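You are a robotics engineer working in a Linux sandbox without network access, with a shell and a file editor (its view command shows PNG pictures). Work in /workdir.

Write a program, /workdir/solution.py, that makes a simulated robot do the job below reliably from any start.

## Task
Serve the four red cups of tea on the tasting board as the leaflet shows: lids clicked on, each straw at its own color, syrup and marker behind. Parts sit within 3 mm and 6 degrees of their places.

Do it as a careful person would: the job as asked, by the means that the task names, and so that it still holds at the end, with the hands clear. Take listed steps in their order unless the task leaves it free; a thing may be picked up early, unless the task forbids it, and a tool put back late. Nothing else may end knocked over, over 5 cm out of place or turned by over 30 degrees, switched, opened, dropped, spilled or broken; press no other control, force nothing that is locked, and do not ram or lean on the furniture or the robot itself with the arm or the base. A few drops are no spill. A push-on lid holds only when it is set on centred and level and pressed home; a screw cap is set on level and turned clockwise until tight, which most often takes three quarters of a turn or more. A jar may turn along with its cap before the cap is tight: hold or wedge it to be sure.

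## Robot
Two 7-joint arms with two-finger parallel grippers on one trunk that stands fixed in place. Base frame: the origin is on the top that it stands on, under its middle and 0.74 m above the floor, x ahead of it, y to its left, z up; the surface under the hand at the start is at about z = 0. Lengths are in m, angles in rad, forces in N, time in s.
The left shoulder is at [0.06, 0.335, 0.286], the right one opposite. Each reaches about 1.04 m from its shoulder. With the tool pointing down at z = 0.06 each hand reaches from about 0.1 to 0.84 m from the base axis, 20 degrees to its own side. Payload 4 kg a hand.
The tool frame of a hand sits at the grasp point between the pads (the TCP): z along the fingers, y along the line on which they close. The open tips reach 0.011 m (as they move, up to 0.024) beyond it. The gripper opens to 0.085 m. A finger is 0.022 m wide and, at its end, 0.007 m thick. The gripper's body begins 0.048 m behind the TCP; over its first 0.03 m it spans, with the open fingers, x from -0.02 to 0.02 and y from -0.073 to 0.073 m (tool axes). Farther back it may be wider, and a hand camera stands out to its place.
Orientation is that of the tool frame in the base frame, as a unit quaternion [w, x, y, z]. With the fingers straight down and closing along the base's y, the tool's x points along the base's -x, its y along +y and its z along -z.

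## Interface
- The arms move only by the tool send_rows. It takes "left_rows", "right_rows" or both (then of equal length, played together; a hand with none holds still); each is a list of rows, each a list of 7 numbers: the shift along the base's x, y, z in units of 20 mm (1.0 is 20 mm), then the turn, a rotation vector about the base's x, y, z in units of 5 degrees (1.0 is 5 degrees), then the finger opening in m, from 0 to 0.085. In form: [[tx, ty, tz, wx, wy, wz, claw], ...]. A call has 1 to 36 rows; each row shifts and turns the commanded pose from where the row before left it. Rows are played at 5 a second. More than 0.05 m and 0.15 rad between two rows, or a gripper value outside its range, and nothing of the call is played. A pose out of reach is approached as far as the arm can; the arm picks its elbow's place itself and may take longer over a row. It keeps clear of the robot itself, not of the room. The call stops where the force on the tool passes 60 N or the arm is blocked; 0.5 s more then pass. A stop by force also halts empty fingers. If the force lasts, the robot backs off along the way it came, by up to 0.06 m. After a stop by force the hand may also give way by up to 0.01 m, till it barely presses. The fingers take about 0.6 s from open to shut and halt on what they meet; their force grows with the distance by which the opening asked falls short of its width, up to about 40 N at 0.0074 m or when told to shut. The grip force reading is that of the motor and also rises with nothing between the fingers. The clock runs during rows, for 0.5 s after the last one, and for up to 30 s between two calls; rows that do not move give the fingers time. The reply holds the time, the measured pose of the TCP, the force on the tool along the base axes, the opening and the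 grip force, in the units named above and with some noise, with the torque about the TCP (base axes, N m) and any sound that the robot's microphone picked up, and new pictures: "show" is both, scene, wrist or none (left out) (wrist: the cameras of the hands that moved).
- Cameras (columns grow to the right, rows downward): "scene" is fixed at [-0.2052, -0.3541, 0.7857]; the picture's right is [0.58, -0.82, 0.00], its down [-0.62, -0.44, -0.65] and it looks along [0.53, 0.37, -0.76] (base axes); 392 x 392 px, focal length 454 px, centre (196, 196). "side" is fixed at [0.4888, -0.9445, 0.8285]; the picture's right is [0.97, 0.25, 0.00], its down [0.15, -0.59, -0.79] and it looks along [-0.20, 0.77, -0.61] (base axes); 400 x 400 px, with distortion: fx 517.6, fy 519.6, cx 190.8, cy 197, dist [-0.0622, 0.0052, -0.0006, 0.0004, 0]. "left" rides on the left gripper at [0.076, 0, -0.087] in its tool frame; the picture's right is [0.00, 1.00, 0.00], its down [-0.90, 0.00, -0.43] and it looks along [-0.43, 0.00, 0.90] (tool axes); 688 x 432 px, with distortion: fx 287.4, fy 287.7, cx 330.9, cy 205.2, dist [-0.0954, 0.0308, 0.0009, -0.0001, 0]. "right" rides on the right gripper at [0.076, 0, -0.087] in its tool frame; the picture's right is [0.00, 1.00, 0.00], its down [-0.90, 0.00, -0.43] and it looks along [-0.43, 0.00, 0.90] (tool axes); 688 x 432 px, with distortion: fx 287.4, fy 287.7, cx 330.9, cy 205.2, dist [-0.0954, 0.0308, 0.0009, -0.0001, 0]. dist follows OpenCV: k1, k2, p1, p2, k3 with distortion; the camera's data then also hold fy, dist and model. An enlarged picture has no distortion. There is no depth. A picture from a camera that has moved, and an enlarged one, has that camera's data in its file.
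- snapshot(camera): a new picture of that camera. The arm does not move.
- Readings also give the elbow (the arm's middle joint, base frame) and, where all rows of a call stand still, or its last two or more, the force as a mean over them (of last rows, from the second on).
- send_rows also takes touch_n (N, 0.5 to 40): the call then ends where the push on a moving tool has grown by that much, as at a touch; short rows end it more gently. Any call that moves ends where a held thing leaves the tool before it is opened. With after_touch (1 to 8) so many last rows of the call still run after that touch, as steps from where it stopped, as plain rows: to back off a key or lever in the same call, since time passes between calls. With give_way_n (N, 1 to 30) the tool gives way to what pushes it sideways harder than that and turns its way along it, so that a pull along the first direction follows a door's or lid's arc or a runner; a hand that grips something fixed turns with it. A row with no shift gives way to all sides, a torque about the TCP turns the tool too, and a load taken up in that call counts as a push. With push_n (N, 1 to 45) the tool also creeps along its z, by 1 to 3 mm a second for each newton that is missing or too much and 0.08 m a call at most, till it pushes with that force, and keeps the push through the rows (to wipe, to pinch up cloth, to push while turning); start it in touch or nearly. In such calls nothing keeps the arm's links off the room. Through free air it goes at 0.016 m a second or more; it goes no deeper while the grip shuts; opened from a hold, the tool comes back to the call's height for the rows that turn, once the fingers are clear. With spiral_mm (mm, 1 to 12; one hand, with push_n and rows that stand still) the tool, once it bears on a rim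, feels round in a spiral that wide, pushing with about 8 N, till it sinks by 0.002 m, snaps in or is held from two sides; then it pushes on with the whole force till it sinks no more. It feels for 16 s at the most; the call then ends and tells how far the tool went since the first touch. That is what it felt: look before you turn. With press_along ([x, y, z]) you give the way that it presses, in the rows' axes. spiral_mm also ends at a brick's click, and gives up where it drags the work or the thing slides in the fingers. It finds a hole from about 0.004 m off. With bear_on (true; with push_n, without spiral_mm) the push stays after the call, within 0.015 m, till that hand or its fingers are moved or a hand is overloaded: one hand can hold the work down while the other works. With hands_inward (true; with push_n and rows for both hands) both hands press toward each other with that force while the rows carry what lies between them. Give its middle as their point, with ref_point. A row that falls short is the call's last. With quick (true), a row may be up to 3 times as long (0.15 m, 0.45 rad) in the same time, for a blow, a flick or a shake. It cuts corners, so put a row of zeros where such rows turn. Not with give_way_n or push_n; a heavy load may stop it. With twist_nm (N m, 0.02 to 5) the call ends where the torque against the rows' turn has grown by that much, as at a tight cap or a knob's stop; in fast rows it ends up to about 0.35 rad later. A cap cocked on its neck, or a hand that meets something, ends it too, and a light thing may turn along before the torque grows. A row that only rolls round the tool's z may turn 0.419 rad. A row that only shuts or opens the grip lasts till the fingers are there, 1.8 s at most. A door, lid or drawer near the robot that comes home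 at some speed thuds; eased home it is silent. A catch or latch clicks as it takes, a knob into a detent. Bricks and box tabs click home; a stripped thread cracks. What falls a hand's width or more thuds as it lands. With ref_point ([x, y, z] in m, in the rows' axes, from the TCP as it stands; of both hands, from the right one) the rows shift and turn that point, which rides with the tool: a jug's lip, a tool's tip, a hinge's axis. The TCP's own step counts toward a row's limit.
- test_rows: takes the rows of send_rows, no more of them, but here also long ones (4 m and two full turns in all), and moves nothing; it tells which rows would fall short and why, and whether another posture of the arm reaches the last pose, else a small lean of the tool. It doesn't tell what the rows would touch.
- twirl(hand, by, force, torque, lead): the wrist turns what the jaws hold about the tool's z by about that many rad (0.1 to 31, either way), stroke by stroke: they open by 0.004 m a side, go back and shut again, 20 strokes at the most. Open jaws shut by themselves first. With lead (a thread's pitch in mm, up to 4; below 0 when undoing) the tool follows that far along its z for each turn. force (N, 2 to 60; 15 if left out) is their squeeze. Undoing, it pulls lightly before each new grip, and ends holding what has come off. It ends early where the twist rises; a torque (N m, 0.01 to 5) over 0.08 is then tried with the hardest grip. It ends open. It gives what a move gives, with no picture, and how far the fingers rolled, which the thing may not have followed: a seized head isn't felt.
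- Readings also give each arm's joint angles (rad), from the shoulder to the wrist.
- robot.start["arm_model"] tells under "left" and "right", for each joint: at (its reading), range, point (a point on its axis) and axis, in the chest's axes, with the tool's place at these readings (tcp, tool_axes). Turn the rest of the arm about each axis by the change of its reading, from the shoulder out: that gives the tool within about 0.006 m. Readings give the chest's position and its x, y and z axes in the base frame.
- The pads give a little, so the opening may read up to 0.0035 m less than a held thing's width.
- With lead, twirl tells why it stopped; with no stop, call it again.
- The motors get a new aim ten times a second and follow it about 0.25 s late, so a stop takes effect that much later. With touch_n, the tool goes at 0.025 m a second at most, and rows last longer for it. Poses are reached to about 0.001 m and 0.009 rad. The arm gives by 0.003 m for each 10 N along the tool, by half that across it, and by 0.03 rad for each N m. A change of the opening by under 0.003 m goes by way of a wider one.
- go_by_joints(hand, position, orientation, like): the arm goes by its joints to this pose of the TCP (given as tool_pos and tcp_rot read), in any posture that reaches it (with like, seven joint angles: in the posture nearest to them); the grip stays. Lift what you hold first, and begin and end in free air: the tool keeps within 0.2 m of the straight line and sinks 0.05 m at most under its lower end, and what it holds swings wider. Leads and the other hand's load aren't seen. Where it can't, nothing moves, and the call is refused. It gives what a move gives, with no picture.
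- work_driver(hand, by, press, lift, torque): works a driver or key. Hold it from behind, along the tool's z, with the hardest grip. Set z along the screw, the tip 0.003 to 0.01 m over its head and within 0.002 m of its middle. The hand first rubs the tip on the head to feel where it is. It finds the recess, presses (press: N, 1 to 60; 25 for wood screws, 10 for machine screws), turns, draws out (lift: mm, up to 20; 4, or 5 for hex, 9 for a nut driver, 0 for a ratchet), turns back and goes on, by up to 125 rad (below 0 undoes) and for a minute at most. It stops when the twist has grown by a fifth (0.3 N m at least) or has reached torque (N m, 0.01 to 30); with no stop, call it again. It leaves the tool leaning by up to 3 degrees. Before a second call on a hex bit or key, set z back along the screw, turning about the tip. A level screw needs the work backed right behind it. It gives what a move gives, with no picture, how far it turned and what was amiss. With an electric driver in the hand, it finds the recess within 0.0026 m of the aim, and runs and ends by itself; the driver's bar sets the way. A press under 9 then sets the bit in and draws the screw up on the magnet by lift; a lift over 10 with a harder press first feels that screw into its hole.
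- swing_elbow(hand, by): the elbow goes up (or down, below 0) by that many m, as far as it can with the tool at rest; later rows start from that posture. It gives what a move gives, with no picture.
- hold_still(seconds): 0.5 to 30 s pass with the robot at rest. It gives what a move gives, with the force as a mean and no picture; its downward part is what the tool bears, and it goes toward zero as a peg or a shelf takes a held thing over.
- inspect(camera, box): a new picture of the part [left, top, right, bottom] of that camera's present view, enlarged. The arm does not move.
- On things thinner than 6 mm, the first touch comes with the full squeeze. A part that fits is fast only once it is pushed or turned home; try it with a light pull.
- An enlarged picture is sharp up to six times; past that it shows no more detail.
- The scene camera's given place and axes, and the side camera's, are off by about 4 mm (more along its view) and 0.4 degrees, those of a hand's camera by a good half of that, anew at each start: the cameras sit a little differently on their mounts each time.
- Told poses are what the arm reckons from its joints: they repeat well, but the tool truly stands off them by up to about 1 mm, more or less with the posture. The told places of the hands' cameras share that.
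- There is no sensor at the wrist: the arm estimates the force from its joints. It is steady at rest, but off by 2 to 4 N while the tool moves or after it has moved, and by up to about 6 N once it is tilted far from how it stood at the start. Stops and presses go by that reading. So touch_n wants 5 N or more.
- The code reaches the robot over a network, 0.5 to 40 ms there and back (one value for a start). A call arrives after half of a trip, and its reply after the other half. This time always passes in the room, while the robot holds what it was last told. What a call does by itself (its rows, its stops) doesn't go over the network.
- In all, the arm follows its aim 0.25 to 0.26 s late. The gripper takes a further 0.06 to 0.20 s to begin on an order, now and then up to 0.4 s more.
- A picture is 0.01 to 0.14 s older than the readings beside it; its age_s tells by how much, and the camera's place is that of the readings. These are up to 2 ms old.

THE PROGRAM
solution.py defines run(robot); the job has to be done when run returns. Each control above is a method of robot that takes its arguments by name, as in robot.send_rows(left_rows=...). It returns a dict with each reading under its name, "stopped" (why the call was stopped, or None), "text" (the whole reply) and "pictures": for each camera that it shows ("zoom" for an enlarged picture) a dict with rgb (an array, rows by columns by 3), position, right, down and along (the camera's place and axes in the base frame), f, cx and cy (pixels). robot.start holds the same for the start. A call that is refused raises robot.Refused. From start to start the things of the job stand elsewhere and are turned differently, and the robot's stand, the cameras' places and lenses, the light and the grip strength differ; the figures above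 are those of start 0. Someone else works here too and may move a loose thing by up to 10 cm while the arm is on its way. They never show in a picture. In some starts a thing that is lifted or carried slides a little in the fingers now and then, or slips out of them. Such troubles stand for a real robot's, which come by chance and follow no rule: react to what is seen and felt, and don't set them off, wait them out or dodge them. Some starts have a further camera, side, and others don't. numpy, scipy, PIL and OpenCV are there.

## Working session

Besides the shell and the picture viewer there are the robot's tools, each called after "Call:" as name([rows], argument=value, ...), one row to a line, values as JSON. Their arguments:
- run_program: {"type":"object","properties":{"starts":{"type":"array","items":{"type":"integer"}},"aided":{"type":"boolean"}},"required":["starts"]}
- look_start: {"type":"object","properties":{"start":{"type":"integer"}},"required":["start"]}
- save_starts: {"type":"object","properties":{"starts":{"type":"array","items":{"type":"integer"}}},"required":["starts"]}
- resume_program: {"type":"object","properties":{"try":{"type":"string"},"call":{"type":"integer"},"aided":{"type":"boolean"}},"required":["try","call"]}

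Start 0 reads:
clock: 0.0
left_tool_pos: [0.4365, 0.1463, 0.2698]
left_tcp_rot: [0.001, -0.001, 1.0, -0.001]
left_contact_force: [0.0, 0.0, 0.0]
left_moment: [0.0, 0.0, 0.0]
left_width: 0.0853
left_grip_force: 0.1
left_joint angles: [0.059, 0.349, -0.539, 1.613, 0.187, 1.23, 2.506]
left_elbow: [0.201, 0.328, 0.6819]
right_tool_pos: [0.4028, -0.2227, 0.3506]
right_tcp_rot: [0.001, 0.0, 1.0, 0.0]
right_contact_force: [0.0, 0.0, 0.0]
right_moment: [0.0, 0.0, 0.0]
right_width: 0.0853
right_grip_force: 0.1
right_joint angles: [-0.658, 0.325, -1.288, 1.573, 0.314, 1.478, 2.498]
right_elbow: [0.156, -0.416, 0.687]
chest position: [-0.0, -0.0, 0.2857]
chest axes: [[1.0, 0.0004, 0.0], [-0.0004, 1.0, 0.0], [0.0, 0.0, 1.0]]
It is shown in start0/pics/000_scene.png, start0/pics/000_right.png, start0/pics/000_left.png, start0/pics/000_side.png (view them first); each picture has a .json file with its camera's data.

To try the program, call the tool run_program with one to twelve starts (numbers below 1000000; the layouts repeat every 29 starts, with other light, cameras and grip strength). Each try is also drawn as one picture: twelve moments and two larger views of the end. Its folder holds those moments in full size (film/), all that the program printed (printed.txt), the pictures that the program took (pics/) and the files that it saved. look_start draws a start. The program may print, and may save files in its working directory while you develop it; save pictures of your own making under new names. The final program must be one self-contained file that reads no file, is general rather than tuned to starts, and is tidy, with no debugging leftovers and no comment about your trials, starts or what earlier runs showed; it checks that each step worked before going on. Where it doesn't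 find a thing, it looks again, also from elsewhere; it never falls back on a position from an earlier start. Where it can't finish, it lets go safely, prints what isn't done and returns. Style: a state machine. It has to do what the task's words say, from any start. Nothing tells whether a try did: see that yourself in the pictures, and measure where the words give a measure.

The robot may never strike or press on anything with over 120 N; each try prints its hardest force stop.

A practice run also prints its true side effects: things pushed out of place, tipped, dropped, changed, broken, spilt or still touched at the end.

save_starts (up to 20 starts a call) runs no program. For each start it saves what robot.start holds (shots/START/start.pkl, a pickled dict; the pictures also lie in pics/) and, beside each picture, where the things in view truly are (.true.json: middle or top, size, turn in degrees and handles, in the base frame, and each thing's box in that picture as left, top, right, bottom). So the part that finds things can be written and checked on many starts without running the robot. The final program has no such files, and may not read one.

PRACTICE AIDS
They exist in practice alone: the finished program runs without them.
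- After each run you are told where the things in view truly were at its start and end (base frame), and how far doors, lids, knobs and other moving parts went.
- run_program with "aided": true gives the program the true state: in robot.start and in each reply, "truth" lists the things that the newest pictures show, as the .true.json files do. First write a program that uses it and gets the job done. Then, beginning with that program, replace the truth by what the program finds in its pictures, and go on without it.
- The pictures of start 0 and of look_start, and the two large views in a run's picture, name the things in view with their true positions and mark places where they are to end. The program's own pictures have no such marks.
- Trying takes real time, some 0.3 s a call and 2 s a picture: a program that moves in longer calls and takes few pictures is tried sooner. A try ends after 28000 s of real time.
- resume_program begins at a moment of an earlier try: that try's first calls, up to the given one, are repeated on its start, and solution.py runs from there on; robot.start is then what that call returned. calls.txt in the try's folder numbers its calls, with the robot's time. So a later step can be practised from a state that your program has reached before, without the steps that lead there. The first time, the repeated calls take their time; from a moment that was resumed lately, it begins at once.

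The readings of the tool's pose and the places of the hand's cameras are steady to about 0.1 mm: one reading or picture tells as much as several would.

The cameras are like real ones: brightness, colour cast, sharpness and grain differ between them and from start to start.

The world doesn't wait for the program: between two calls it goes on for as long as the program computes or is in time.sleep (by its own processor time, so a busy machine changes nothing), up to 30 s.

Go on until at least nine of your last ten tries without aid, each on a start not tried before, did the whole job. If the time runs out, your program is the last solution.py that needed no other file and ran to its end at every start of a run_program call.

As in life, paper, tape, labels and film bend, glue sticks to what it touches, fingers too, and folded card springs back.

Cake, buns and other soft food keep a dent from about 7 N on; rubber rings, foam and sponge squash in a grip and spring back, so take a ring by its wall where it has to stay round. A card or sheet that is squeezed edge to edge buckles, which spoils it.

```bash
cd /workdir; ls -laR . | head -50; cat start0/pics/*.json; nproc; free -g; python3 -V
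```

```text
.:
total 16
drwxr-xr-x  4 agent agent 4096 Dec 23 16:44 .
drwxr-xr-x 22 root  root  4096 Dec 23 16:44 ..
drwxr-xr-x  2 agent agent 4096 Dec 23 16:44 pics
drwxr-xr-x  3 agent agent 4096 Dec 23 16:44 start0

./pics:
total 8
drwxr-xr-x 2 agent agent 4096 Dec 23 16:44 .
drwxr-xr-x 4 agent agent 4096 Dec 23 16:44 ..

./start0:
total 12
drwxr-xr-x 3 agent agent 4096 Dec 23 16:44 .
drwxr-xr-x 4 agent agent 4096 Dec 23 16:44 ..
drwxr-xr-x 2 agent agent 4096 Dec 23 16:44 pics

./start0/pics:
total 1396
drwxr-xr-x 2 agent agent   4096 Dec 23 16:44 .
drwxr-xr-x 3 agent agent   4096 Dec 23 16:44 ..
-rw-r--r-- 1 agent agent    275 Jan  1  1970 000_left.json
-rw-r--r-- 1 agent agent 443691 Jan  1  1970 000_left.png
-rw-r--r-- 1 agent agent    277 Jan  1  1970 000_right.json
-rw-r--r-- 1 agent agent 407695 Jan  1  1970 000_right.png
-rw-r--r-- 1 agent agent    199 Jan  1  1970 000_scene.json
-rw-r--r-- 1 agent agent 269478 Jan  1  1970 000_scene.png
-rw-r--r-- 1 agent agent    274 Jan  1  1970 000_side.json
-rw-r--r-- 1 agent agent 274774 Jan  1  1970 000_side.png
{"position": [0.3605, 0.147, 0.3577], "right": [-0.0029, 1.0, -0.0027], "down": [0.9016, 0.0038, 0.4326], "along": [0.4326, -0.0012, -0.9016], "f": 287.4, "cx": 330.9, "cy": 205.2, "fy": 287.7, "dist": [-0.0954, 0.0308, 0.0009, -0.0001, 0], "model": "radial", "age_s": 0.087}{"position": [0.3277, -0.2235, 0.4377], "right": [-0.0012, 1.0, -0.0009], "down": [0.9017, 0.0016, 0.4324], "along": [0.4324, -0.0003, -0.9017], "f": 287.4, "cx": 330.9, "cy": 205.2, "fy": 287.7, "dist": [-0.0954, 0.0308, 0.0009, -0.0001, 0], "model": "radial", "age_s": 0.103}{"position": [-0.2052, -0.3541, 0.7857], "right": [0.5767, -0.817, 0.0], "down": [-0.6214, -0.4386, -0.6492], "along": [0.5304, 0.3744, -0.7606], "f": 453.7, "cx": 196.0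, "cy": 196.0, "age_s": 0.092}{"position": [0.4888, -0.9445, 0.8285], "right": [0.9677, 0.2521, 0.0], "down": [0.1542, -0.592, -0.791], "along": [-0.1994, 0.7655, -0.6118], "f": 517.6, "cx": 190.8, "cy": 197.0, "fy": 519.6, "dist": [-0.0622, 0.0052, -0.0006, 0.0004, 0], "model": "radial", "age_s": 0.08}2
               total        used        free      shared  buff/cache   available
Mem:               3           0           3           0           0           3
Swap:              0           0           0
Python 3.13.15
```

View /workdir/start0/pics/000_scene.png

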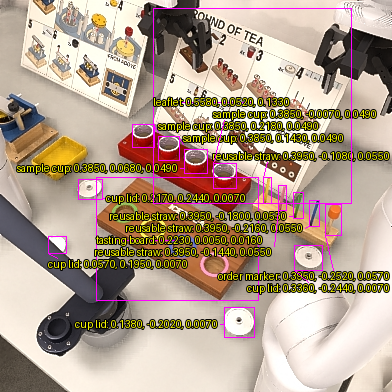

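View /workdir/start0/pics/000_right.png

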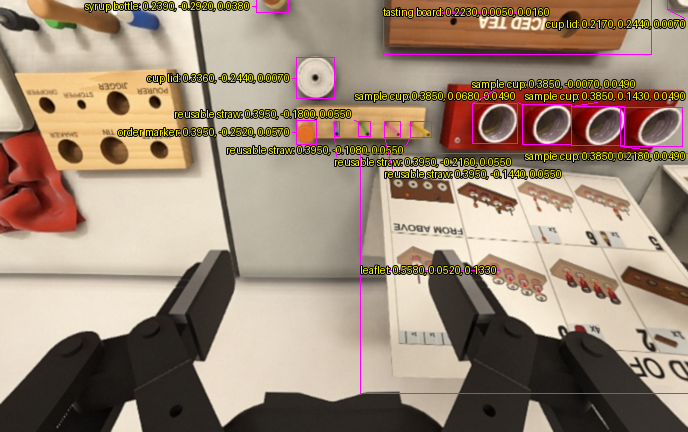

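View /workdir/start0/pics/000_left.png

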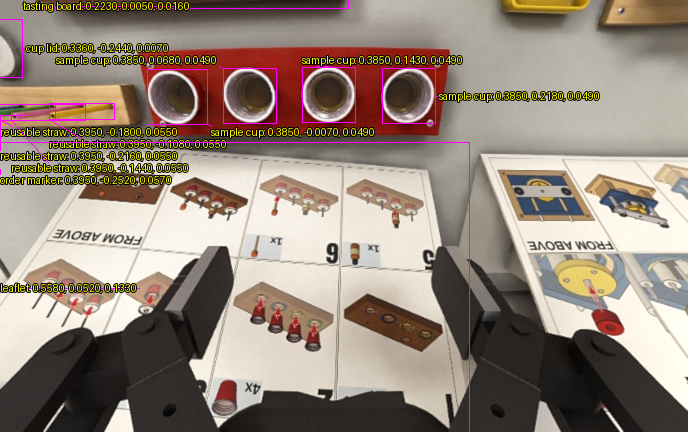

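View /workdir/start0/pics/000_side.png

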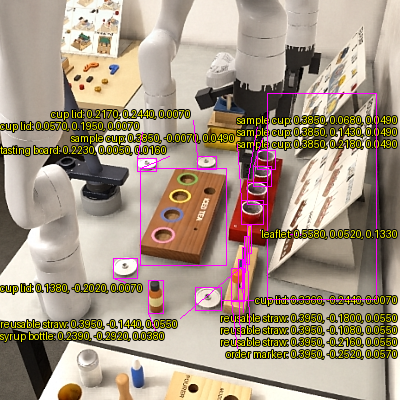

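Call:
save_starts(starts=[0,1,2,3,4,5,6,7,8,9,10,11,12,13,14,15,16,17,18,19])

```text
shots/0: start.pkl, pics/000_scene.true.json, pics/000_right.true.json, pics/000_left.true.json, pics/000_side.true.json
shots/1: start.pkl, pics/000_scene.true.json, pics/000_right.true.json, pics/000_left.true.json, pics/000_side.true.json
shots/2: start.pkl, pics/000_scene.true.json, pics/000_right.true.json, pics/000_left.true.json, pics/000_side.true.json
shots/3: start.pkl, pics/000_scene.true.json, pics/000_right.true.json, pics/000_left.true.json, pics/000_side.true.json
shots/4: start.pkl, pics/000_scene.true.json, pics/000_right.true.json, pics/000_left.true.json, pics/000_side.true.json
shots/5: start.pkl, pics/000_scene.true.json, pics/000_right.true.json, pics/000_left.true.json, pics/000_side.true.json
shots/6: start.pkl, pics/000_scene.true.json, pics/000_right.true.json, pics/000_left.true.json, pics/000_side.true.json
shots/7: start.pkl, pics/000_scene.true.json, pics/000_right.true.json, pics/000_left.true.json, pics/000_side.true.json
shots/8: start.pkl, pics/000_scene.true.json, pics/000_right.true.json, pics/000_left.true.json, pics/000_side.true.json
shots/9: start.pkl, pics/000_scene.true.json, pics/000_right.true.json, pics/000_left.true.json, pics/000_side.true.json
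shots/10: start.pkl, pics/000_scene.true.json, pics/000_right.true.json, pics/000_left.true.json, pics/000_side.true.json
shots/11: start.pkl, pics/000_scene.true.json, pics/000_right.true.json, pics/000_left.true.json, pics/000_side.true.json
shots/12: start.pkl, pics/000_scene.true.json, pics/000_right.true.json, pics/000_left.true.json, pics/000_side.true.json
shots/13: start.pkl, pics/000_scene.true.json, pics/000_right.true.json, pics/000_left.true.json, pics/000_side.true.json
shots/14: start.pkl, pics/000_scene.true.json, pics/000_right.true.json, pics/000_left.true.json, pics/000_side.true.json
shots/15: start.pkl, pics/000_scene.true.json, pics/000_right.true.json, pics/000_left.true.json, pics/000_side.true.json
shots/16: start.pkl, pics/000_scene.true.json, pics/000_right.true.json, pics/000_left.true.json, pics/000_side.true.json
shots/17: start.pkl, pics/000_scene.true.json, pics/000_right.true.json, pics/000_left.true.json, pics/000_side.true.json
shots/18: start.pkl, pics/000_scene.true.json, pics/000_right.true.json, pics/000_left.true.json, pics/000_side.true.json
shots/19: start.pkl, pics/000_scene.true.json, pics/000_right.true.json, pics/000_left.true.json, pics/000_side.true.json
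```

Call:
save_starts(starts=[20,21,22,23,24,25,26,27,28])

```text
shots/20: start.pkl, pics/000_scene.true.json, pics/000_right.true.json, pics/000_left.true.json, pics/000_side.true.json
shots/21: start.pkl, pics/000_scene.true.json, pics/000_right.true.json, pics/000_left.true.json, pics/000_side.true.json
shots/22: start.pkl, pics/000_scene.true.json, pics/000_right.true.json, pics/000_left.true.json, pics/000_side.true.json
shots/23: start.pkl, pics/000_scene.true.json, pics/000_right.true.json, pics/000_left.true.json, pics/000_side.true.json
shots/24: start.pkl, pics/000_scene.true.json, pics/000_right.true.json, pics/000_left.true.json, pics/000_side.true.json
shots/25: start.pkl, pics/000_scene.true.json, pics/000_right.true.json, pics/000_left.true.json, pics/000_side.true.json
shots/26: start.pkl, pics/000_scene.true.json, pics/000_right.true.json, pics/000_left.true.json, pics/000_side.true.json
shots/27: start.pkl, pics/000_scene.true.json, pics/000_right.true.json, pics/000_left.true.json, pics/000_side.true.json
shots/28: start.pkl, pics/000_scene.true.json, pics/000_right.true.json, pics/000_left.true.json, pics/000_side.true.json
```

```bash
cd /workdir; ls -R shots/0; cat shots/0/pics/000_scene.true.json; echo; python3 -c "
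import pickle
d=pickle.load(open('shots/0/start.pkl','rb'))
for k,v in d.items():
    if k=='pictures':
        for c,p in v.items(): print(c,{a:(b if a!='rgb' else b.shape) for a,b in p.items()})
    else: print(k,repr(v)[:2500])
"
```

```text
shots/0:
pics
start.pkl

shots/0/pics:
000_left.json
000_left.png
000_left.true.json
000_right.json
000_right.png
000_right.true.json
000_scene.json
000_scene.png
000_scene.true.json
000_side.json
000_side.png
000_side.true.json
{"time_s": 0.0, "things": [{"name": "tasting board", "centre": [0.223, 0.005, 0.016], "size": [0.31, 0.14, 0.032], "yaw": -89.0, "tilt": 0, "foot_top_z": [0.0, 0.032], "box": [96, 177, 258, 300]}, {"name": "sample cup", "centre": [0.385, 0.218, 0.049], "size": [0.049, 0.048, 0.047], "yaw": -90.0, "tilt": 0, "foot_top_z": [0.025, 0.072], "box": [132, 124, 154, 147]}, {"name": "reusable straw", "centre": [0.395, -0.18, 0.055], "size": [0.006, 0.006, 0.095], "yaw": -90.0, "tilt": 0, "foot_top_z": [0.007, 0.102], "box": [293, 192, 303, 218]}, {"name": "sample cup", "centre": [0.385, 0.143, 0.049], "size": [0.049, 0.048, 0.047], "yaw": -90.0, "tilt": 0, "foot_top_z": [0.025, 0.072], "box": [158, 136, 179, 160]}, {"name": "reusable straw", "centre": [0.395, -0.108, 0.055], "size": [0.006, 0.006, 0.095], "yaw": -90.0, "tilt": 0, "foot_top_z": [0.007, 0.102], "box": [263, 177, 271, 203]}, {"name": "sample cup", "centre": [0.385, 0.068, 0.049], "size": [0.049, 0.048, 0.047], "yaw": -90.0, "tilt": 0, "foot_top_z": [0.025, 0.072], "box": [184, 149, 207, 173]}, {"name": "reusable straw", "centre": [0.395, -0.216, 0.055], "size": [0.006, 0.006, 0.095], "yaw": -90.0, "tilt": 0, "foot_top_z": [0.007, 0.102], "box": [309, 200, 319, 226]}, {"name": "sample cup", "centre": [0.385, -0.007, 0.049], "size": [0.049, 0.048, 0.047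], "yaw": -90.0, "tilt": 0, "foot_top_z": [0.025, 0.072], "box": [213, 163, 236, 188]}, {"name": "reusable straw", "centre": [0.395, -0.144, 0.055], "size": [0.006, 0.006, 0.095], "yaw": -90.0, "tilt": 0, "foot_top_z": [0.007, 0.102], "box": [278, 185, 286, 210]}, {"name": "syrup bottle", "centre": [0.239, -0.292, 0.038], "size": [0.028, 0.028, 0.076], "yaw": -80.0, "tilt": 0, "foot_top_z": [0.0, 0.076]}, {"name": "order marker", "centre": [0.395, -0.252, 0.057], "size": [0.022, 0.022, 0.1], "yaw": -90.0, "tilt": 0, "foot_top_z": [0.007, 0.107], "box": [325, 204, 341, 235]}, {"name": "cup lid", "centre": [0.138, -0.202, 0.007], "size": [0.054, 0.053, 0.013], "yaw": -91.0, "tilt": 0, "foot_top_z": [0.0, 0.013], "box": [224, 307, 254, 337]}, {"name": "cup lid", "centre": [0.057, 0.195, 0.007], "size": [0.054, 0.053, 0.013], "yaw": -95.0, "tilt": 0, "foot_top_z": [0.0, 0.013], "box": [48, 236, 66, 253]}, {"name": "cup lid", "centre": [0.336, -0.244, 0.007], "size": [0.054, 0.053, 0.013], "yaw": -79.0, "tilt": 0, "foot_top_z": [0.0, 0.013], "box": [294, 245, 322, 270]}, {"name": "cup lid", "centre": [0.217, 0.244, 0.007], "size": [0.054, 0.053, 0.013], "yaw": -62.0, "tilt": 0, "foot_top_z": [0.0, 0.013], "box": [78, 179, 102, 199]}, {"name": "leaflet", "centre": [0.558, 0.052, 0.133], "size": [0.42, 0.193, 0.265], "yaw": -95.0, "tilt": 0, "foot_top_z": [0.0, 0.265], "box": [153, 8, 351, 203]}]}
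stopped None
text 'clock: 0.0\nleft_tool_pos: [0.4365, 0.1463, 0.2698]\nleft_tcp_rot: [0.001, -0.001, 1.0, -0.001]\nleft_contact_force: [0.0, 0.0, 0.0]\nleft_moment: [0.0, 0.0, 0.0]\nleft_width: 0.0853\nleft_grip_force: 0.1\nleft_joint angles: [0.059, 0.349, -0.539, 1.613, 0.187, 1.23, 2.506]\nleft_elbow: [0.201, 0.328, 0.6819]\nright_tool_pos: [0.4028, -0.2227, 0.3506]\nright_tcp_rot: [0.001, 0.0, 1.0, 0.0]\nright_contact_force: [0.0, 0.0, 0.0]\nright_moment: [0.0, 0.0, 0.0]\nright_width: 0.0853\nright_grip_force: 0.1\nright_joint angles: [-0.658, 0.325, -1.288, 1.573, 0.314, 1.478, 2.498]\nright_elbow: [0.156, -0.416, 0.687]\nchest position: [-0.0, -0.0, 0.2857]\nchest axes: [[1.0, 0.0004, 0.0], [-0.0004, 1.0, 0.0], [0.0, 0.0, 1.0]]'
clock 0.0
left_tool_pos [0.4365, 0.1463, 0.2698]
left_tcp_rot [0.001, -0.001, 1.0, -0.001]
left_contact_force [0.0, 0.0, 0.0]
left_moment [0.0, 0.0, 0.0]
left_width 0.0853
left_grip_force 0.1
left_joint angles [0.059, 0.349, -0.539, 1.613, 0.187, 1.23, 2.506]
left_elbow [0.201, 0.328, 0.6819]
right_tool_pos [0.4028, -0.2227, 0.3506]
right_tcp_rot [0.001, 0.0, 1.0, 0.0]
right_contact_force [0.0, 0.0, 0.0]
right_moment [0.0, 0.0, 0.0]
right_width 0.0853
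right_grip_force 0.1
right_joint angles [-0.658, 0.325, -1.288, 1.573, 0.314, 1.478, 2.498]
right_elbow [0.156, -0.416, 0.687]
chest position [-0.0, -0.0, 0.2857]
chest axes [[1.0, 0.0004, 0.0], [-0.0004, 1.0, 0.0], [0.0, 0.0, 1.0]]
scene {'position': array([-0.2052, -0.3541,  0.7857]), 'right': array([ 0.5767, -0.817 ,  0.    ]), 'down': array([-0.6214, -0.4386, -0.6492]), 'along': array([ 0.5304,  0.3744, -0.7606]), 'f': 453.7, 'cx': 196.0, 'cy': 196.0, 'age_s': 0.092, 'rgb': (392, 392, 3)}
right {'position': array([ 0.3277, -0.2235,  0.4377]), 'right': array([-1.2e-03,  1.0e+00, -9.0e-04]), 'down': array([0.9017, 0.0016, 0.4324]), 'along': array([ 4.324e-01, -3.000e-04, -9.017e-01]), 'f': 287.4, 'cx': 330.9, 'cy': 205.2, 'fy': 287.7, 'dist': array([-0.0954,  0.0308,  0.0009, -0.0001,  0.    ]), 'model': 'radial', 'age_s': 0.103, 'rgb': (432, 688, 3)}
left {'position': array([0.3605, 0.147 , 0.3577]), 'right': array([-0.0029,  1.    , -0.0027]), 'down': array([0.9016, 0.0038, 0.4326]), 'along': array([ 0.4326, -0.0012, -0.9016]), 'f': 287.4, 'cx': 330.9, 'cy': 205.2, 'fy': 287.7, 'dist': array([-0.0954,  0.0308,  0.0009, -0.0001,  0.    ]), 'model': 'radial', 'age_s': 0.087, 'rgb': (432, 688, 3)}
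side {'position': array([ 0.4888, -0.9445,  0.8285]), 'right': array([0.9677, 0.2521, 0.    ]), 'down': array([ 0.1542, -0.592 , -0.791 ]), 'along': array([-0.1994,  0.7655, -0.6118]), 'f': 517.6, 'cx': 190.8, 'cy': 197.0, 'fy': 519.6, 'dist': array([-0.0622,  0.0052, -0.0006,  0.0004,  0.    ]), 'model': 'radial', 'age_s': 0.08, 'rgb': (400, 400, 3)}
arm_model {'left': {'at': [0.05952, 0.34837, -0.53896, 1.61216, 0.18675, 1.23028, 2.50542], 'range': [[-3.05433, 3.05433], [-2.19911, 2.19911], [-3.05433, 3.05433], [0.03491, 2.53073], [-3.05433, 3.05433], [-2.04204, 2.04204], [-3.05433, 3.05433]], 'point': [[0.06, 0.33, -0.1283], [0.0603, 0.3354, 0.0], [0.1324, 0.3375, 0.1978], [0.2007, 0.3279, 0.3966], [0.3557, 0.2061, 0.3286], [0.4361, 0.1467, 0.2935], [0.4363, 0.1463, 0.126]], 'axis': [[0.0, 0.0, -1.0], [0.0596, 0.9982, 0.0], [0.3408, -0.0203, 0.9399], [0.5327, 0.828, -0.1752], [0.7599, -0.5591, -0.3316], [0.5926, 0.8055, -0.0001], [0.0019, -0.0015, -1.0]], 'slides': [False, False, False, False, False, False, False], 'tcp': [0.4366, 0.1461, -0.016], 'tool_axes': [[-1.0, -0.0019, -0.0019], [-0.0019, 1.0, -0.0015], [0.0019, -0.0015, -1.0]]}, 'right': {'at': [-0.65764, 0.32446, -1.28805, 1.57219, 0.31381, 1.47899, 2.49704], 'range': [[-3.05433, 3.05433], [-2.19911, 2.19911], [-3.05433, 3.05433], [0.03491, 2.53073], [-3.05433, 3.05433], [-2.04204, 2.04204], [-3.05433, 3.05433]], 'point': [[0.06, -0.33, -0.1283], [0.0567, -0.3343, 0.0], [0.1059, -0.3803, 0.1994], [0.1555, -0.4163, 0.4008], [0.3179, -0.2866, 0.3839], [0.4021, -0.2231, 0.3744], [0.4023, -0.223, 0.2069]], 'axis': [[0.0, 0.0, 1.0], [0.6113, 0.7914, 0.0], [-0.2523, 0.1949, -0.9478], [-0.5498, 0.7772, 0.3061], [-0.7959, -0.5986, 0.0902], [-0.6012, 0.7991, -0.0014], [-0.002, 0.0002, 1.0]], 'slides': [False, False,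 False, False, False, False, False], 'tcp': [0.4026, -0.223, 0.0649], 'tool_axes': [[-1.0, -0.0003, -0.002], [-0.0003, 1.0, -0.0002], [0.002, -0.0002, -1.0]]}}
```

```bash
cd /workdir; cat > sheet.py <<'E'
import sys,numpy as np
from PIL import Image,ImageDraw
def sheet(paths,out,cols,scale=1,labels=None):
    ims=[Image.open(p).convert('RGB') if isinstance(p,str) else Image.fromarray(p) for p in paths]
    ims=[i.resize((int(i.width*scale),int(i.height*scale)),Image.LANCZOS) for i in ims]
    w=max(i.width for i in ims);h=max(i.height for i in ims)
    rows=(len(ims)+cols-1)//cols
    S=Image.new('RGB',(w*cols,h*rows))
    for k,i in enumerate(ims):
        S.paste(i,((k%cols)*w,(k//cols)*h))
        if labels: ImageDraw.Draw(S).text(((k%cols)*w+3,(k//cols)*h+3),str(labels[k]),fill=(255,0,255))
    S.save(out)
E
python3 -c "
from sheet import *
sheet([f'shots/{i}/pics/000_scene.png' for i in range(0,15)],'a.png',5,1,list(range(15)))
sheet([f'shots/{i}/pics/000_scene.png' for i in range(15,29)],'b.png',5,1,list(range(15,29)))
"
python3 - <<'E'
import json,glob,pickle
for s in range(29):
    T={}
    for f in glob.glob(f'/workdir/shots/{s}/pics/*.true.json'):
        for t in json.load(open(f))['things']:
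            T[(t['name'],tuple(t['centre']))]=t
    d=pickle.load(open(f'/workdir/shots/{s}/start.pkl','rb'))
    print(s,list(d['pictures']),d['left_tool_pos'],d['right_tool_pos'],d['chest position'])
    by={}
    for (n,c),t in sorted(T.items()): by.setdefault(n,[]).append(t)
    for n,l in by.items():
        print('   ',n,l[0]['size'],' '.join('(%.3f %.3f %d)'%(t['centre'][0],t['centre'][1],t['yaw']) for t in l)) if s<4 else None
E
```

```text
0 ['scene', 'right', 'left', 'side'] [0.4365, 0.1463, 0.2698] [0.4028, -0.2227, 0.3506] [-0.0, -0.0, 0.2857]
    cup lid [0.054, 0.053, 0.013] (0.057 0.195 -95) (0.138 -0.202 -91) (0.217 0.244 -62) (0.336 -0.244 -79)
    leaflet [0.42, 0.193, 0.265] (0.558 0.052 -95)
    order marker [0.022, 0.022, 0.1] (0.395 -0.252 -90)
    reusable straw [0.006, 0.006, 0.095] (0.395 -0.216 -90) (0.395 -0.180 -90) (0.395 -0.144 -90) (0.395 -0.108 -90)
    sample cup [0.049, 0.048, 0.047] (0.385 -0.007 -90) (0.385 0.068 -90) (0.385 0.143 -90) (0.385 0.218 -90)
    syrup bottle [0.028, 0.028, 0.076] (0.239 -0.292 -80)
    tasting board [0.31, 0.14, 0.032] (0.223 0.005 -89)
1 ['scene', 'right', 'left', 'side'] [0.4274, 0.1698, 0.249] [0.4812, -0.2528, 0.2754] [-0.0001, -0.0, 0.2857]
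    cup lid [0.054, 0.053, 0.013] (0.117 0.232 -122) (0.185 -0.214 -99) (0.261 0.225 -73) (0.267 -0.245 102)
    leaflet [0.42, 0.193, 0.265] (0.550 0.036 -97)
    order marker [0.022, 0.022, 0.1] (0.395 -0.252 -90)
    reusable straw [0.006, 0.006, 0.095] (0.395 -0.216 -90) (0.395 -0.180 -90) (0.395 -0.144 -90) (0.395 -0.108 -90)
    sample cup [0.049, 0.048, 0.047] (0.385 -0.007 -89) (0.385 0.068 -90) (0.385 0.143 -90) (0.385 0.218 -90)
    syrup bottle [0.028, 0.028, 0.076] (0.194 -0.302 -90)
    tasting board [0.31, 0.14, 0.032] (0.193 -0.001 -83)
2 ['scene', 'right', 'left', 'side'] [0.5414, 0.0447, 0.3256] [0.427, -0.4141, 0.3517] [0.0, -0.0001, 0.286]
    cup lid [0.054, 0.053, 0.013] (0.102 0.076 121) (0.245 -0.264 -94) (0.274 0.197 -126) (0.346 -0.306 -94)
    leaflet [0.42, 0.193, 0.265] (0.618 -0.017 -89)
    order marker [0.022, 0.022, 0.1] (0.445 -0.302 -90)
    reusable straw [0.006, 0.006, 0.095] (0.445 -0.266 -90) (0.445 -0.230 -90) (0.445 -0.194 -90) (0.445 -0.158 -90)
    sample cup [0.049, 0.048, 0.047] (0.435 -0.057 -90) (0.435 0.018 -90) (0.435 0.093 -90) (0.435 0.168 -90)
    syrup bottle [0.028, 0.028, 0.076] (0.203 -0.334 -135)
    tasting board [0.31, 0.14, 0.032] (0.290 -0.049 -93)
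3 ['scene', 'right', 'left', 'side'] [0.5363, 0.0898, 0.2978] [0.4513, -0.3025, 0.2919] [0.0, 0.0, 0.2856]
    cup lid [0.054, 0.053, 0.013] (0.159 -0.177 -108) (0.177 0.090 -111) (0.317 -0.283 -124) (0.321 0.196 -94)
    leaflet [0.42, 0.193, 0.265] (0.615 -0.006 -92)
    order marker [0.022, 0.022, 0.1] (0.445 -0.302 -90)
    reusable straw [0.006, 0.006, 0.095] (0.445 -0.266 -90) (0.445 -0.230 -90) (0.445 -0.194 -90) (0.445 -0.158 -90)
    sample cup [0.049, 0.048, 0.047] (0.435 -0.057 -90) (0.435 0.018 -90) (0.435 0.093 -90) (0.435 0.168 -90)
    syrup bottle [0.028, 0.028, 0.076] (0.308 -0.354 -84)
    tasting board [0.31, 0.14, 0.032] (0.302 -0.027 -88)
4 ['scene', 'right', 'left', 'side'] [0.4476, 0.1056, 0.2541] [0.4713, -0.2713, 0.3118] [0.0, -0.0001, 0.2858]
5 ['scene', 'right', 'left', 'side'] [0.3733, -0.0409, 0.3496] [0.46, -0.5958, 0.2776] [-0.0, -0.0001, 0.2859]
6 ['scene', 'right', 'left', 'side'] [0.5416, 0.0422, 0.3284] [0.4338, -0.4744, 0.2654] [0.0002, 0.0, 0.2857]
7 ['scene', 'right', 'left', 'side'] [0.4367, 0.145, 0.2766] [0.3766, -0.2645, 0.3443] [0.0001, 0.0, 0.2859]
8 ['scene', 'right', 'left', 'side'] [0.4862, 0.2428, 0.3341] [0.4317, -0.1572, 0.324] [-0.0001, -0.0, 0.2859]
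9 ['scene', 'right', 'left', 'side'] [0.4238, 0.1781, 0.2528] [0.4262, -0.1718, 0.3414] [0.0001, -0.0, 0.2859]
10 ['scene', 'right', 'left', 'side'] [0.4314, 0.1589, 0.2903] [0.4572, -0.2941, 0.3237] [-0.0002, 0.0001, 0.2858]
11 ['scene', 'right', 'left', 'side'] [0.5434, -0.0128, 0.3249] [0.423, -0.4626, 0.2593] [-0.0, 0.0002, 0.2858]
12 ['scene', 'right', 'left', 'side'] [0.4214, 0.184, 0.2977] [0.4352, -0.15, 0.2954] [-0.0002, -0.0, 0.286]
13 ['scene', 'right', 'left', 'side'] [0.4356, 0.1483, 0.2918] [0.416, -0.196, 0.3257] [0.0002, -0.0, 0.286]
14 ['scene', 'right', 'left', 'side'] [0.4412, 0.1291, 0.3162] [0.4816, -0.2527, 0.2521] [-0.0001, -0.0, 0.2857]
15 ['scene', 'right', 'left', 'side'] [0.443, 0.1233, 0.2687] [0.467, -0.2793, 0.2692] [0.0001, -0.0001, 0.2857]
16 ['scene', 'right', 'left', 'side'] [0.4409, 0.1306, 0.26] [0.4596, -0.2902, 0.3465] [0.0, 0.0001, 0.2857]
17 ['scene', 'right', 'left', 'side'] [0.4317, 0.1582, 0.3413] [0.4932, -0.2286, 0.285] [-0.0, 0.0, 0.2858]
18 ['scene', 'right', 'left', 'side'] [0.4329, 0.1548, 0.3472] [0.476, -0.2624, 0.2487] [0.0, -0.0002, 0.2859]
19 ['scene', 'right', 'left', 'side'] [0.4435, 0.1182, 0.2943] [0.4768, -0.2602, 0.289] [-0.0, -0.0001, 0.2859]
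20 ['scene', 'right', 'left', 'side'] [0.433, 0.1555, 0.354] [0.4226, -0.1822, 0.3525] [0.0001, 0.0001, 0.2859]
21 ['scene', 'right', 'left', 'side'] [0.4335, 0.1536, 0.304] [0.4783, -0.2577, 0.2492] [-0.0001, -0.0001, 0.2857]
22 ['scene', 'right', 'left', 'side'] [0.5405, -0.0555, 0.2936] [0.4152, -0.4701, 0.2635] [0.0, 0.0002, 0.2858]
23 ['scene', 'right', 'left', 'side'] [0.3623, 0.1023, 0.345] [0.3731, -0.2687, 0.3382] [0.0001, 0.0, 0.2856]
24 ['scene', 'right', 'left', 'side'] [0.4455, 0.1141, 0.3101] [0.4848, -0.2464, 0.3064] [-0.0001, -0.0, 0.2859]
25 ['scene', 'right', 'left', 'side'] [0.5394, 0.0675, 0.2845] [0.458, -0.2927, 0.3227] [-0.0001, 0.0001, 0.2857]
26 ['scene', 'right', 'left', 'side'] [0.4392, 0.1373, 0.2942] [0.4754, -0.3674, 0.3183] [0.0002, -0.0, 0.2858]
27 ['scene', 'right', 'left', 'side'] [0.4156, 0.1974, 0.3246] [0.4852, -0.2461, 0.3268] [0.0, -0.0001, 0.2858]
28 ['scene', 'right', 'left', 'side'] [0.4288, 0.1664, 0.2839] [0.4637, -0.2843, 0.3351] [-0.0001, -0.0002, 0.2858]
```

View /workdir/a.png

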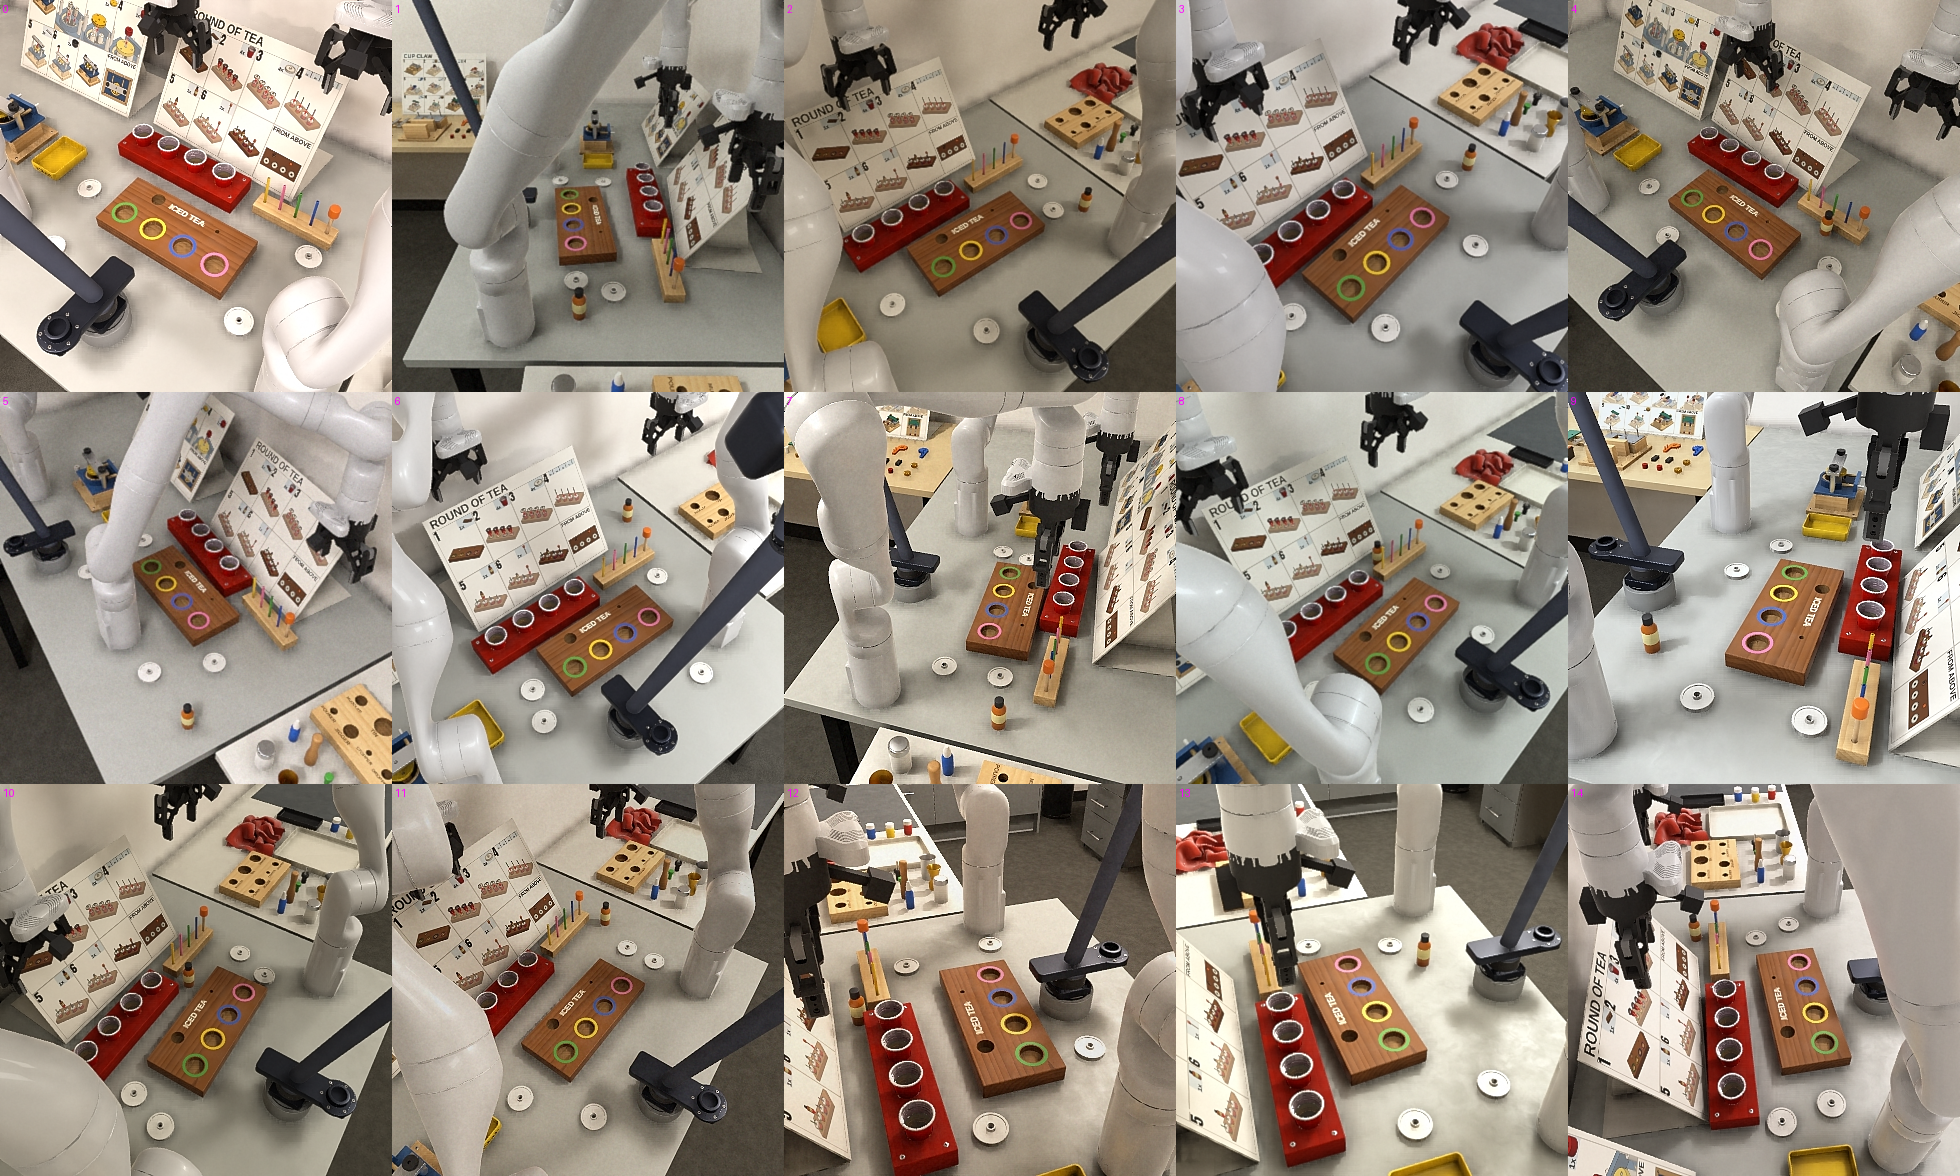

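View /workdir/b.png

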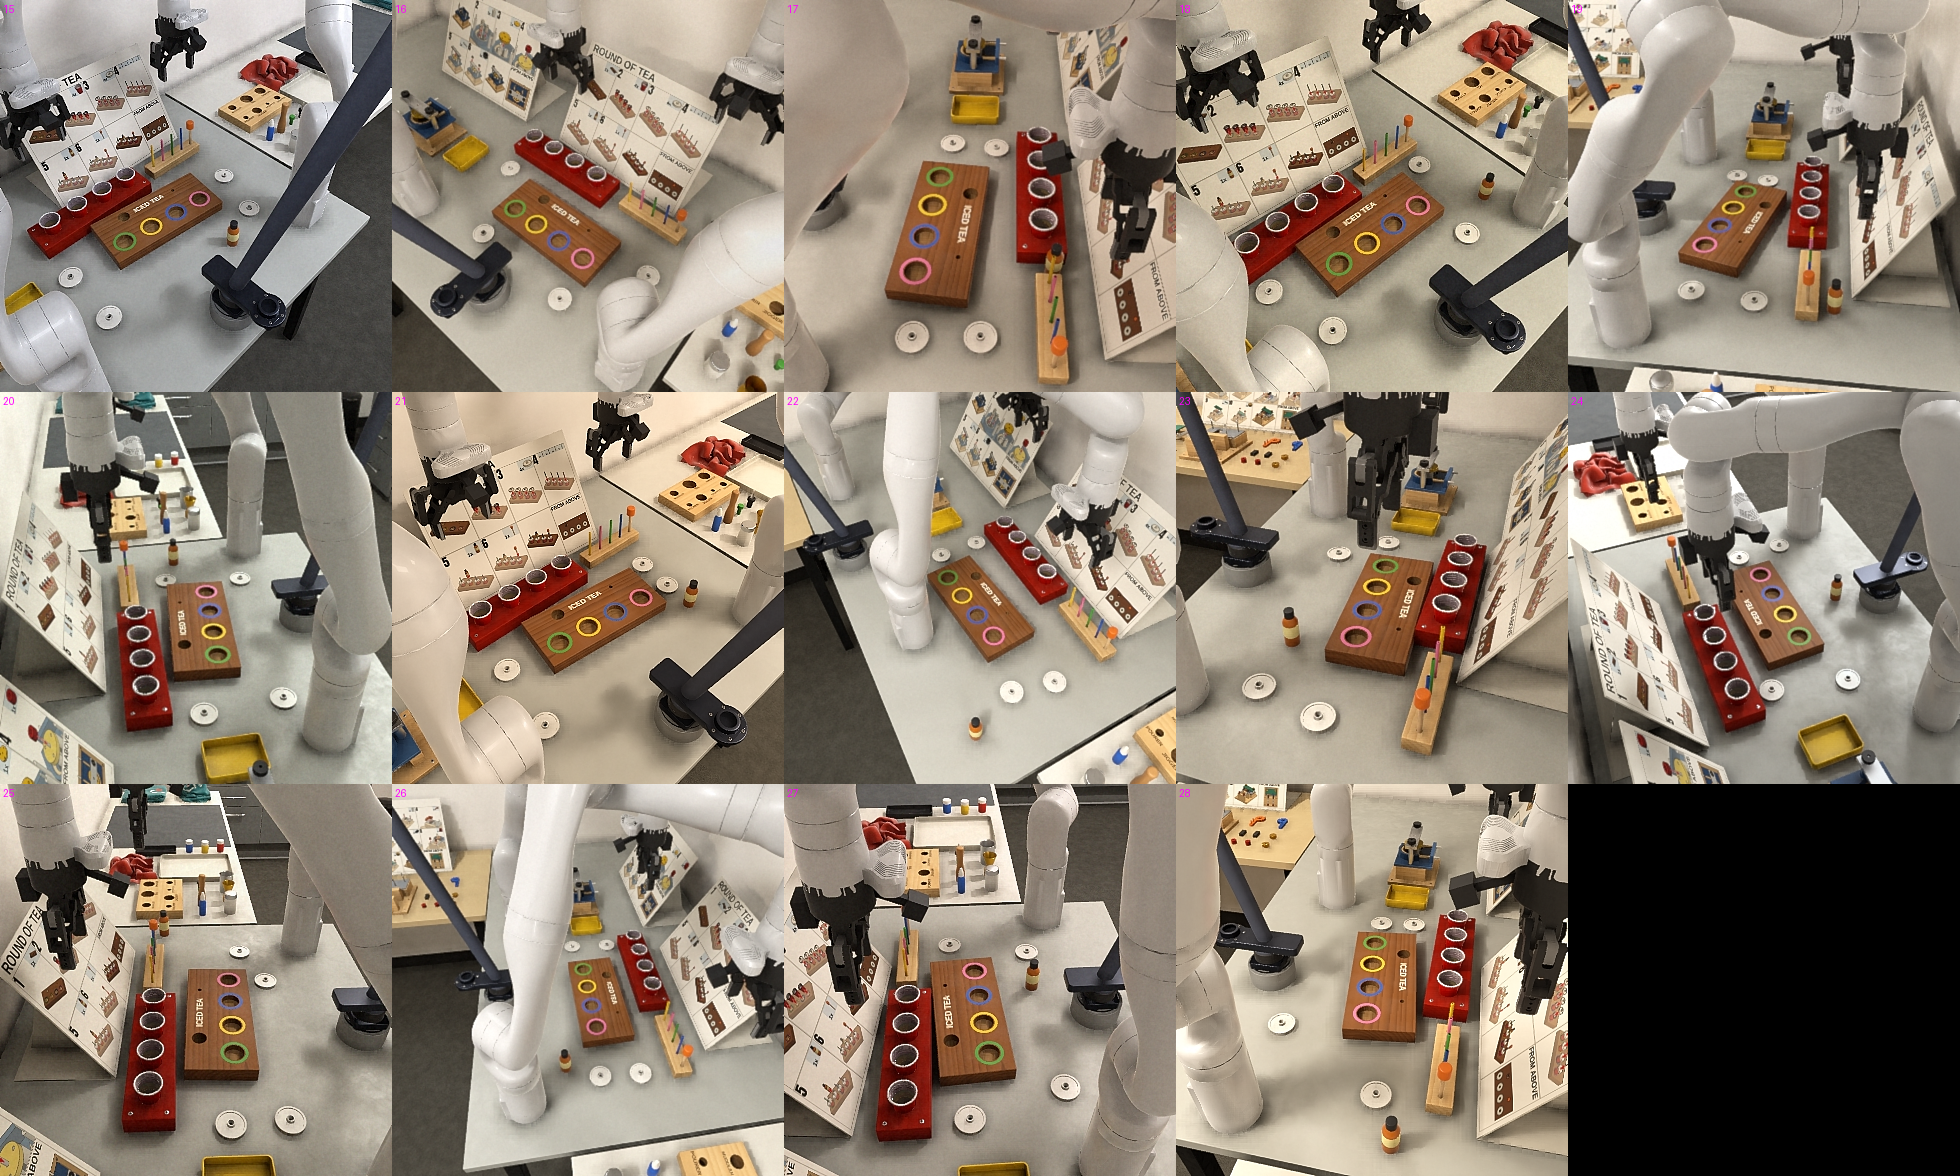

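```bash
cd /workdir; python3 - <<'E'
import json,glob,pickle
for s in range(29):
    T={}
    for f in glob.glob(f'/workdir/shots/{s}/pics/*.true.json'):
        for t in json.load(open(f))['things']:
            T[(t['name'],tuple(t['centre']))]=t
    by={}
    for (n,c),t in sorted(T.items()): by.setdefault(n,[]).append(t)
    f=lambda t,y=False:'(%d %d'%(t['centre'][0]*1000,t['centre'][1]*1000)+(' %d)'%t['yaw'] if y else ')')
    print(s,'B',f(by['tasting board'][0],1),'L',''.join(f(t) for t in by['cup lid']),'S',f(by['syrup bottle'][0]) if 'syrup bottle' in by else None,'C',f(by['sample cup'][0]),'M',f(by['order marker'][0]),'Lf',f(by['leaflet'][0],1), set(by)-{'tasting board','cup lid','syrup bottle','sample cup','order marker','leaflet','reusable straw'})
E
```

```text
0 B (223 5 -89) L (57 195)(138 -202)(217 244)(336 -244) S (239 -292) C (385 -7) M (395 -252) Lf (558 52 -95) set()
1 B (193 -1 -83) L (117 232)(185 -214)(261 225)(267 -245) S (194 -302) C (385 -7) M (395 -252) Lf (550 36 -97) set()
2 B (290 -49 -93) L (102 76)(245 -264)(274 197)(346 -306) S (203 -334) C (435 -57) M (445 -302) Lf (618 -17 -89) set()
3 B (302 -27 -88) L (159 -177)(177 90)(317 -283)(321 196) S (308 -354) C (435 -57) M (445 -302) Lf (615 -6 -92) set()
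4 B (237 3 -92) L (108 96)(143 -236)(183 248)(281 -248) S (358 -186) C (385 -7) M (395 -252) Lf (551 91 -97) set()Traceback (most recent call last):
  File "<stdin>", line 10, in <module>
KeyError: 'leaflet'
```

Call:
look_start(start=5)

```text
clock: 0.0
left_tool_pos: [0.3733, -0.0409, 0.3496]
left_tcp_rot: [-0.001, 0.0, 1.0, 0.001]
left_contact_force: [0.0, 0.0, 0.0]
left_moment: [0.0, 0.0, 0.0]
left_width: 0.0852
left_grip_force: 0.0
left_joint angles: [0.867, 0.421, 0.002, 1.183, -0.002, 1.538, 2.276]
left_elbow: [0.175, 0.2021, 0.6701]
right_tool_pos: [0.46, -0.5958, 0.2776]
right_tcp_rot: [0.0, 0.0, 1.0, 0.0]
right_contact_force: [0.0, 0.0, 0.0]
right_moment: [0.0, 0.0, 0.0]
right_width: 0.0852
right_grip_force: 0.0
right_joint angles: [-0.326, 0.443, 0.412, 1.41, -0.178, 1.325, -2.396]
right_elbow: [0.2309, -0.3939, 0.6649]
chest position: [-0.0, -0.0001, 0.2859]
chest axes: [[1.0, 0.0004, 0.0], [-0.0004, 1.0, 0.0], [0.0, 0.0, 1.0]]
pictures: runs/003_start5/pics/000_scene.png, runs/003_start5/pics/000_right.png, runs/003_start5/pics/000_left.png, runs/003_start5/pics/000_side.png
```

```bash
cd /workdir; python3 - <<'E'
import json,glob,pickle
for s in range(29):
    T={}
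    for f in glob.glob(f'/workdir/shots/{s}/pics/*.true.json'):
        for t in json.load(open(f))['things']:
            T[(t['name'],tuple(t['centre']))]=t
    by={}
    for (n,c),t in sorted(T.items()): by.setdefault(n,[]).append(t)
    f=lambda t,y=False:'(%d %d'%(t['centre'][0]*1000,t['centre'][1]*1000)+(' %d)'%t['yaw'] if y else ')')
    g=lambda n,y=False: f(by[n][0],y) if n in by else None
    print(s,'B',g('tasting board',1),'L',''.join(f(t) for t in by['cup lid']),'S',g('syrup bottle'),'C',g('sample cup'),'M',g('order marker'),'Lf',g('leaflet',1), set(by)-{'tasting board','cup lid','syrup bottle','sample cup','order marker','leaflet','reusable straw'} or '')
E
```

```text
0 B (223 5 -89) L (57 195)(138 -202)(217 244)(336 -244) S (239 -292) C (385 -7) M (395 -252) Lf (558 52 -95) 
1 B (193 -1 -83) L (117 232)(185 -214)(261 225)(267 -245) S (194 -302) C (385 -7) M (395 -252) Lf (550 36 -97) 
2 B (290 -49 -93) L (102 76)(245 -264)(274 197)(346 -306) S (203 -334) C (435 -57) M (445 -302) Lf (618 -17 -89) 
3 B (302 -27 -88) L (159 -177)(177 90)(317 -283)(321 196) S (308 -354) C (435 -57) M (445 -302) Lf (615 -6 -92) 
4 B (237 3 -92) L (108 96)(143 -236)(183 248)(281 -248) S (358 -186) C (385 -7) M (395 -252) Lf (551 91 -97) 
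5 B (251 -293 -85) L (67 -90)(68 -467)(213 -519)(254 -51) S (82 -625) C (384 -231) M (395 -552) Lf None {'thumb knob'}
6 B (201 -100 -90) L (-4 -214)(122 139)(200 115)(269 -331) S (482 -410) C (335 -107) M (345 -352) Lf (512 -78 -88) 
7 B (261 -8 -88) L (170 -230)(182 226)(259 209)(293 -226) S (320 -341) C (385 -8) M (395 -252) Lf (553 87 -85) 
8 B (229 10 -86) L (66 127)(82 -123)(250 250)(287 -224) S (440 -134) C (385 -9) M (395 -252) Lf (579 5 -90) 
9 B (290 8 -93) L (140 130)(195 -224)(206 258)(375 -220) S (73 -139) C (433 68) M (445 -252) Lf (582 -26 -88) 
10 B (220 -58 -88) L (183 191)(188 -266)(268 166)(277 -299) S (337 -141) C (385 -57) M (395 -302) Lf (558 -57 -92) 
11 B (241 -82 -93) L (96 110)(186 -329)(246 163)(271 -330) S (378 -385) C (434 119) M (445 -352) Lf (593 -134 -90) 
12 B (150 16 -91) L (13 124)(73 -235)(231 227)(271 -209) S (386 -72) C (335 -7) M (345 -252) Lf (529 5 -90) 
13 B (298 -6 -85) L (129 223)(168 -186)(280 256)(342 -235) S (119 -112) C (435 -7) M (445 -252) Lf (610 36 -90) 
14 B (178 12 -86) L (154 241)(159 -263)(249 -221)(251 266) S (401 -243) C (335 67) M (345 -252) Lf (485 46 -88) 
15 B (300 -50 -97) L (162 -244)(168 202)(293 -287)(310 206) S (121 -132) C (435 -57) M (445 -302) Lf (601 -98 -88) 
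16 B (215 -11 -90) L (88 -140)(95 124)(260 -262)(288 228) S (437 -319) C (385 68) M (395 -252) Lf (547 -14 -93) 
17 B (253 -39 -95) L (224 -257)(251 203)(333 -252)(348 192) S (455 -120) C (435 -57) M (445 -302) Lf (620 -69 -89) 
18 B (264 -14 -92) L (120 -166)(151 194)(299 236)(329 -233) S (163 -280) C (385 -8) M (395 -252) Lf (551 37 -94) 
19 B (218 -1 -105) L (159 -219)(183 226)(268 210)(290 -235) S (448 -235) C (385 -7) M (395 -252) Lf (579 5 -90) 
20 B (242 3 -95) L (103 -183)(116 237)(279 250)(296 -208) S (263 -293) C (385 -8) M (395 -252) Lf (559 -48 -90) 
21 B (289 -38 -96) L (158 207)(252 -245)(308 193)(343 -251) S (179 -242) C (435 -58) M (445 -302) Lf (598 -29 -92) 
22 B (240 -332 -85) L (194 -584)(234 -113)(295 -610)(350 -115) S (76 -630) C (435 -357) M (445 -602) Lf (612 -385 -92) 
23 B (317 -35 -87) L (160 128)(177 -282)(253 208)(291 -309) S (181 -165) C (435 -58) M (445 -302) Lf (580 29 -91) 
24 B (277 -53 -88) L (153 -282)(189 191)(274 -274)(355 156) S (98 -47) C (435 -57) M (445 -302) Lf (616 24 -90) 
25 B (298 -42 -93) L (173 -178)(194 205)(222 -304)(297 210) S (424 -406) C (435 -57) M (445 -302) Lf (598 -109 -91) 
26 B (279 -43 -89) L (232 212)(243 -288)(344 -295)(353 203) S (161 -250) C (433 18) M (445 -302) Lf (628 -47 -91) 
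27 B (265 6 -87) L (99 184)(117 -193)(275 237)(299 -229) S (121 -82) C (385 -7) M (395 -252) Lf (549 37 -95) 
28 B (246 17 -82) L (71 -137)(198 239)(280 250)(287 -258) S (328 -341) C (385 -7) M (395 -252) Lf (552 -91 -89) 
```

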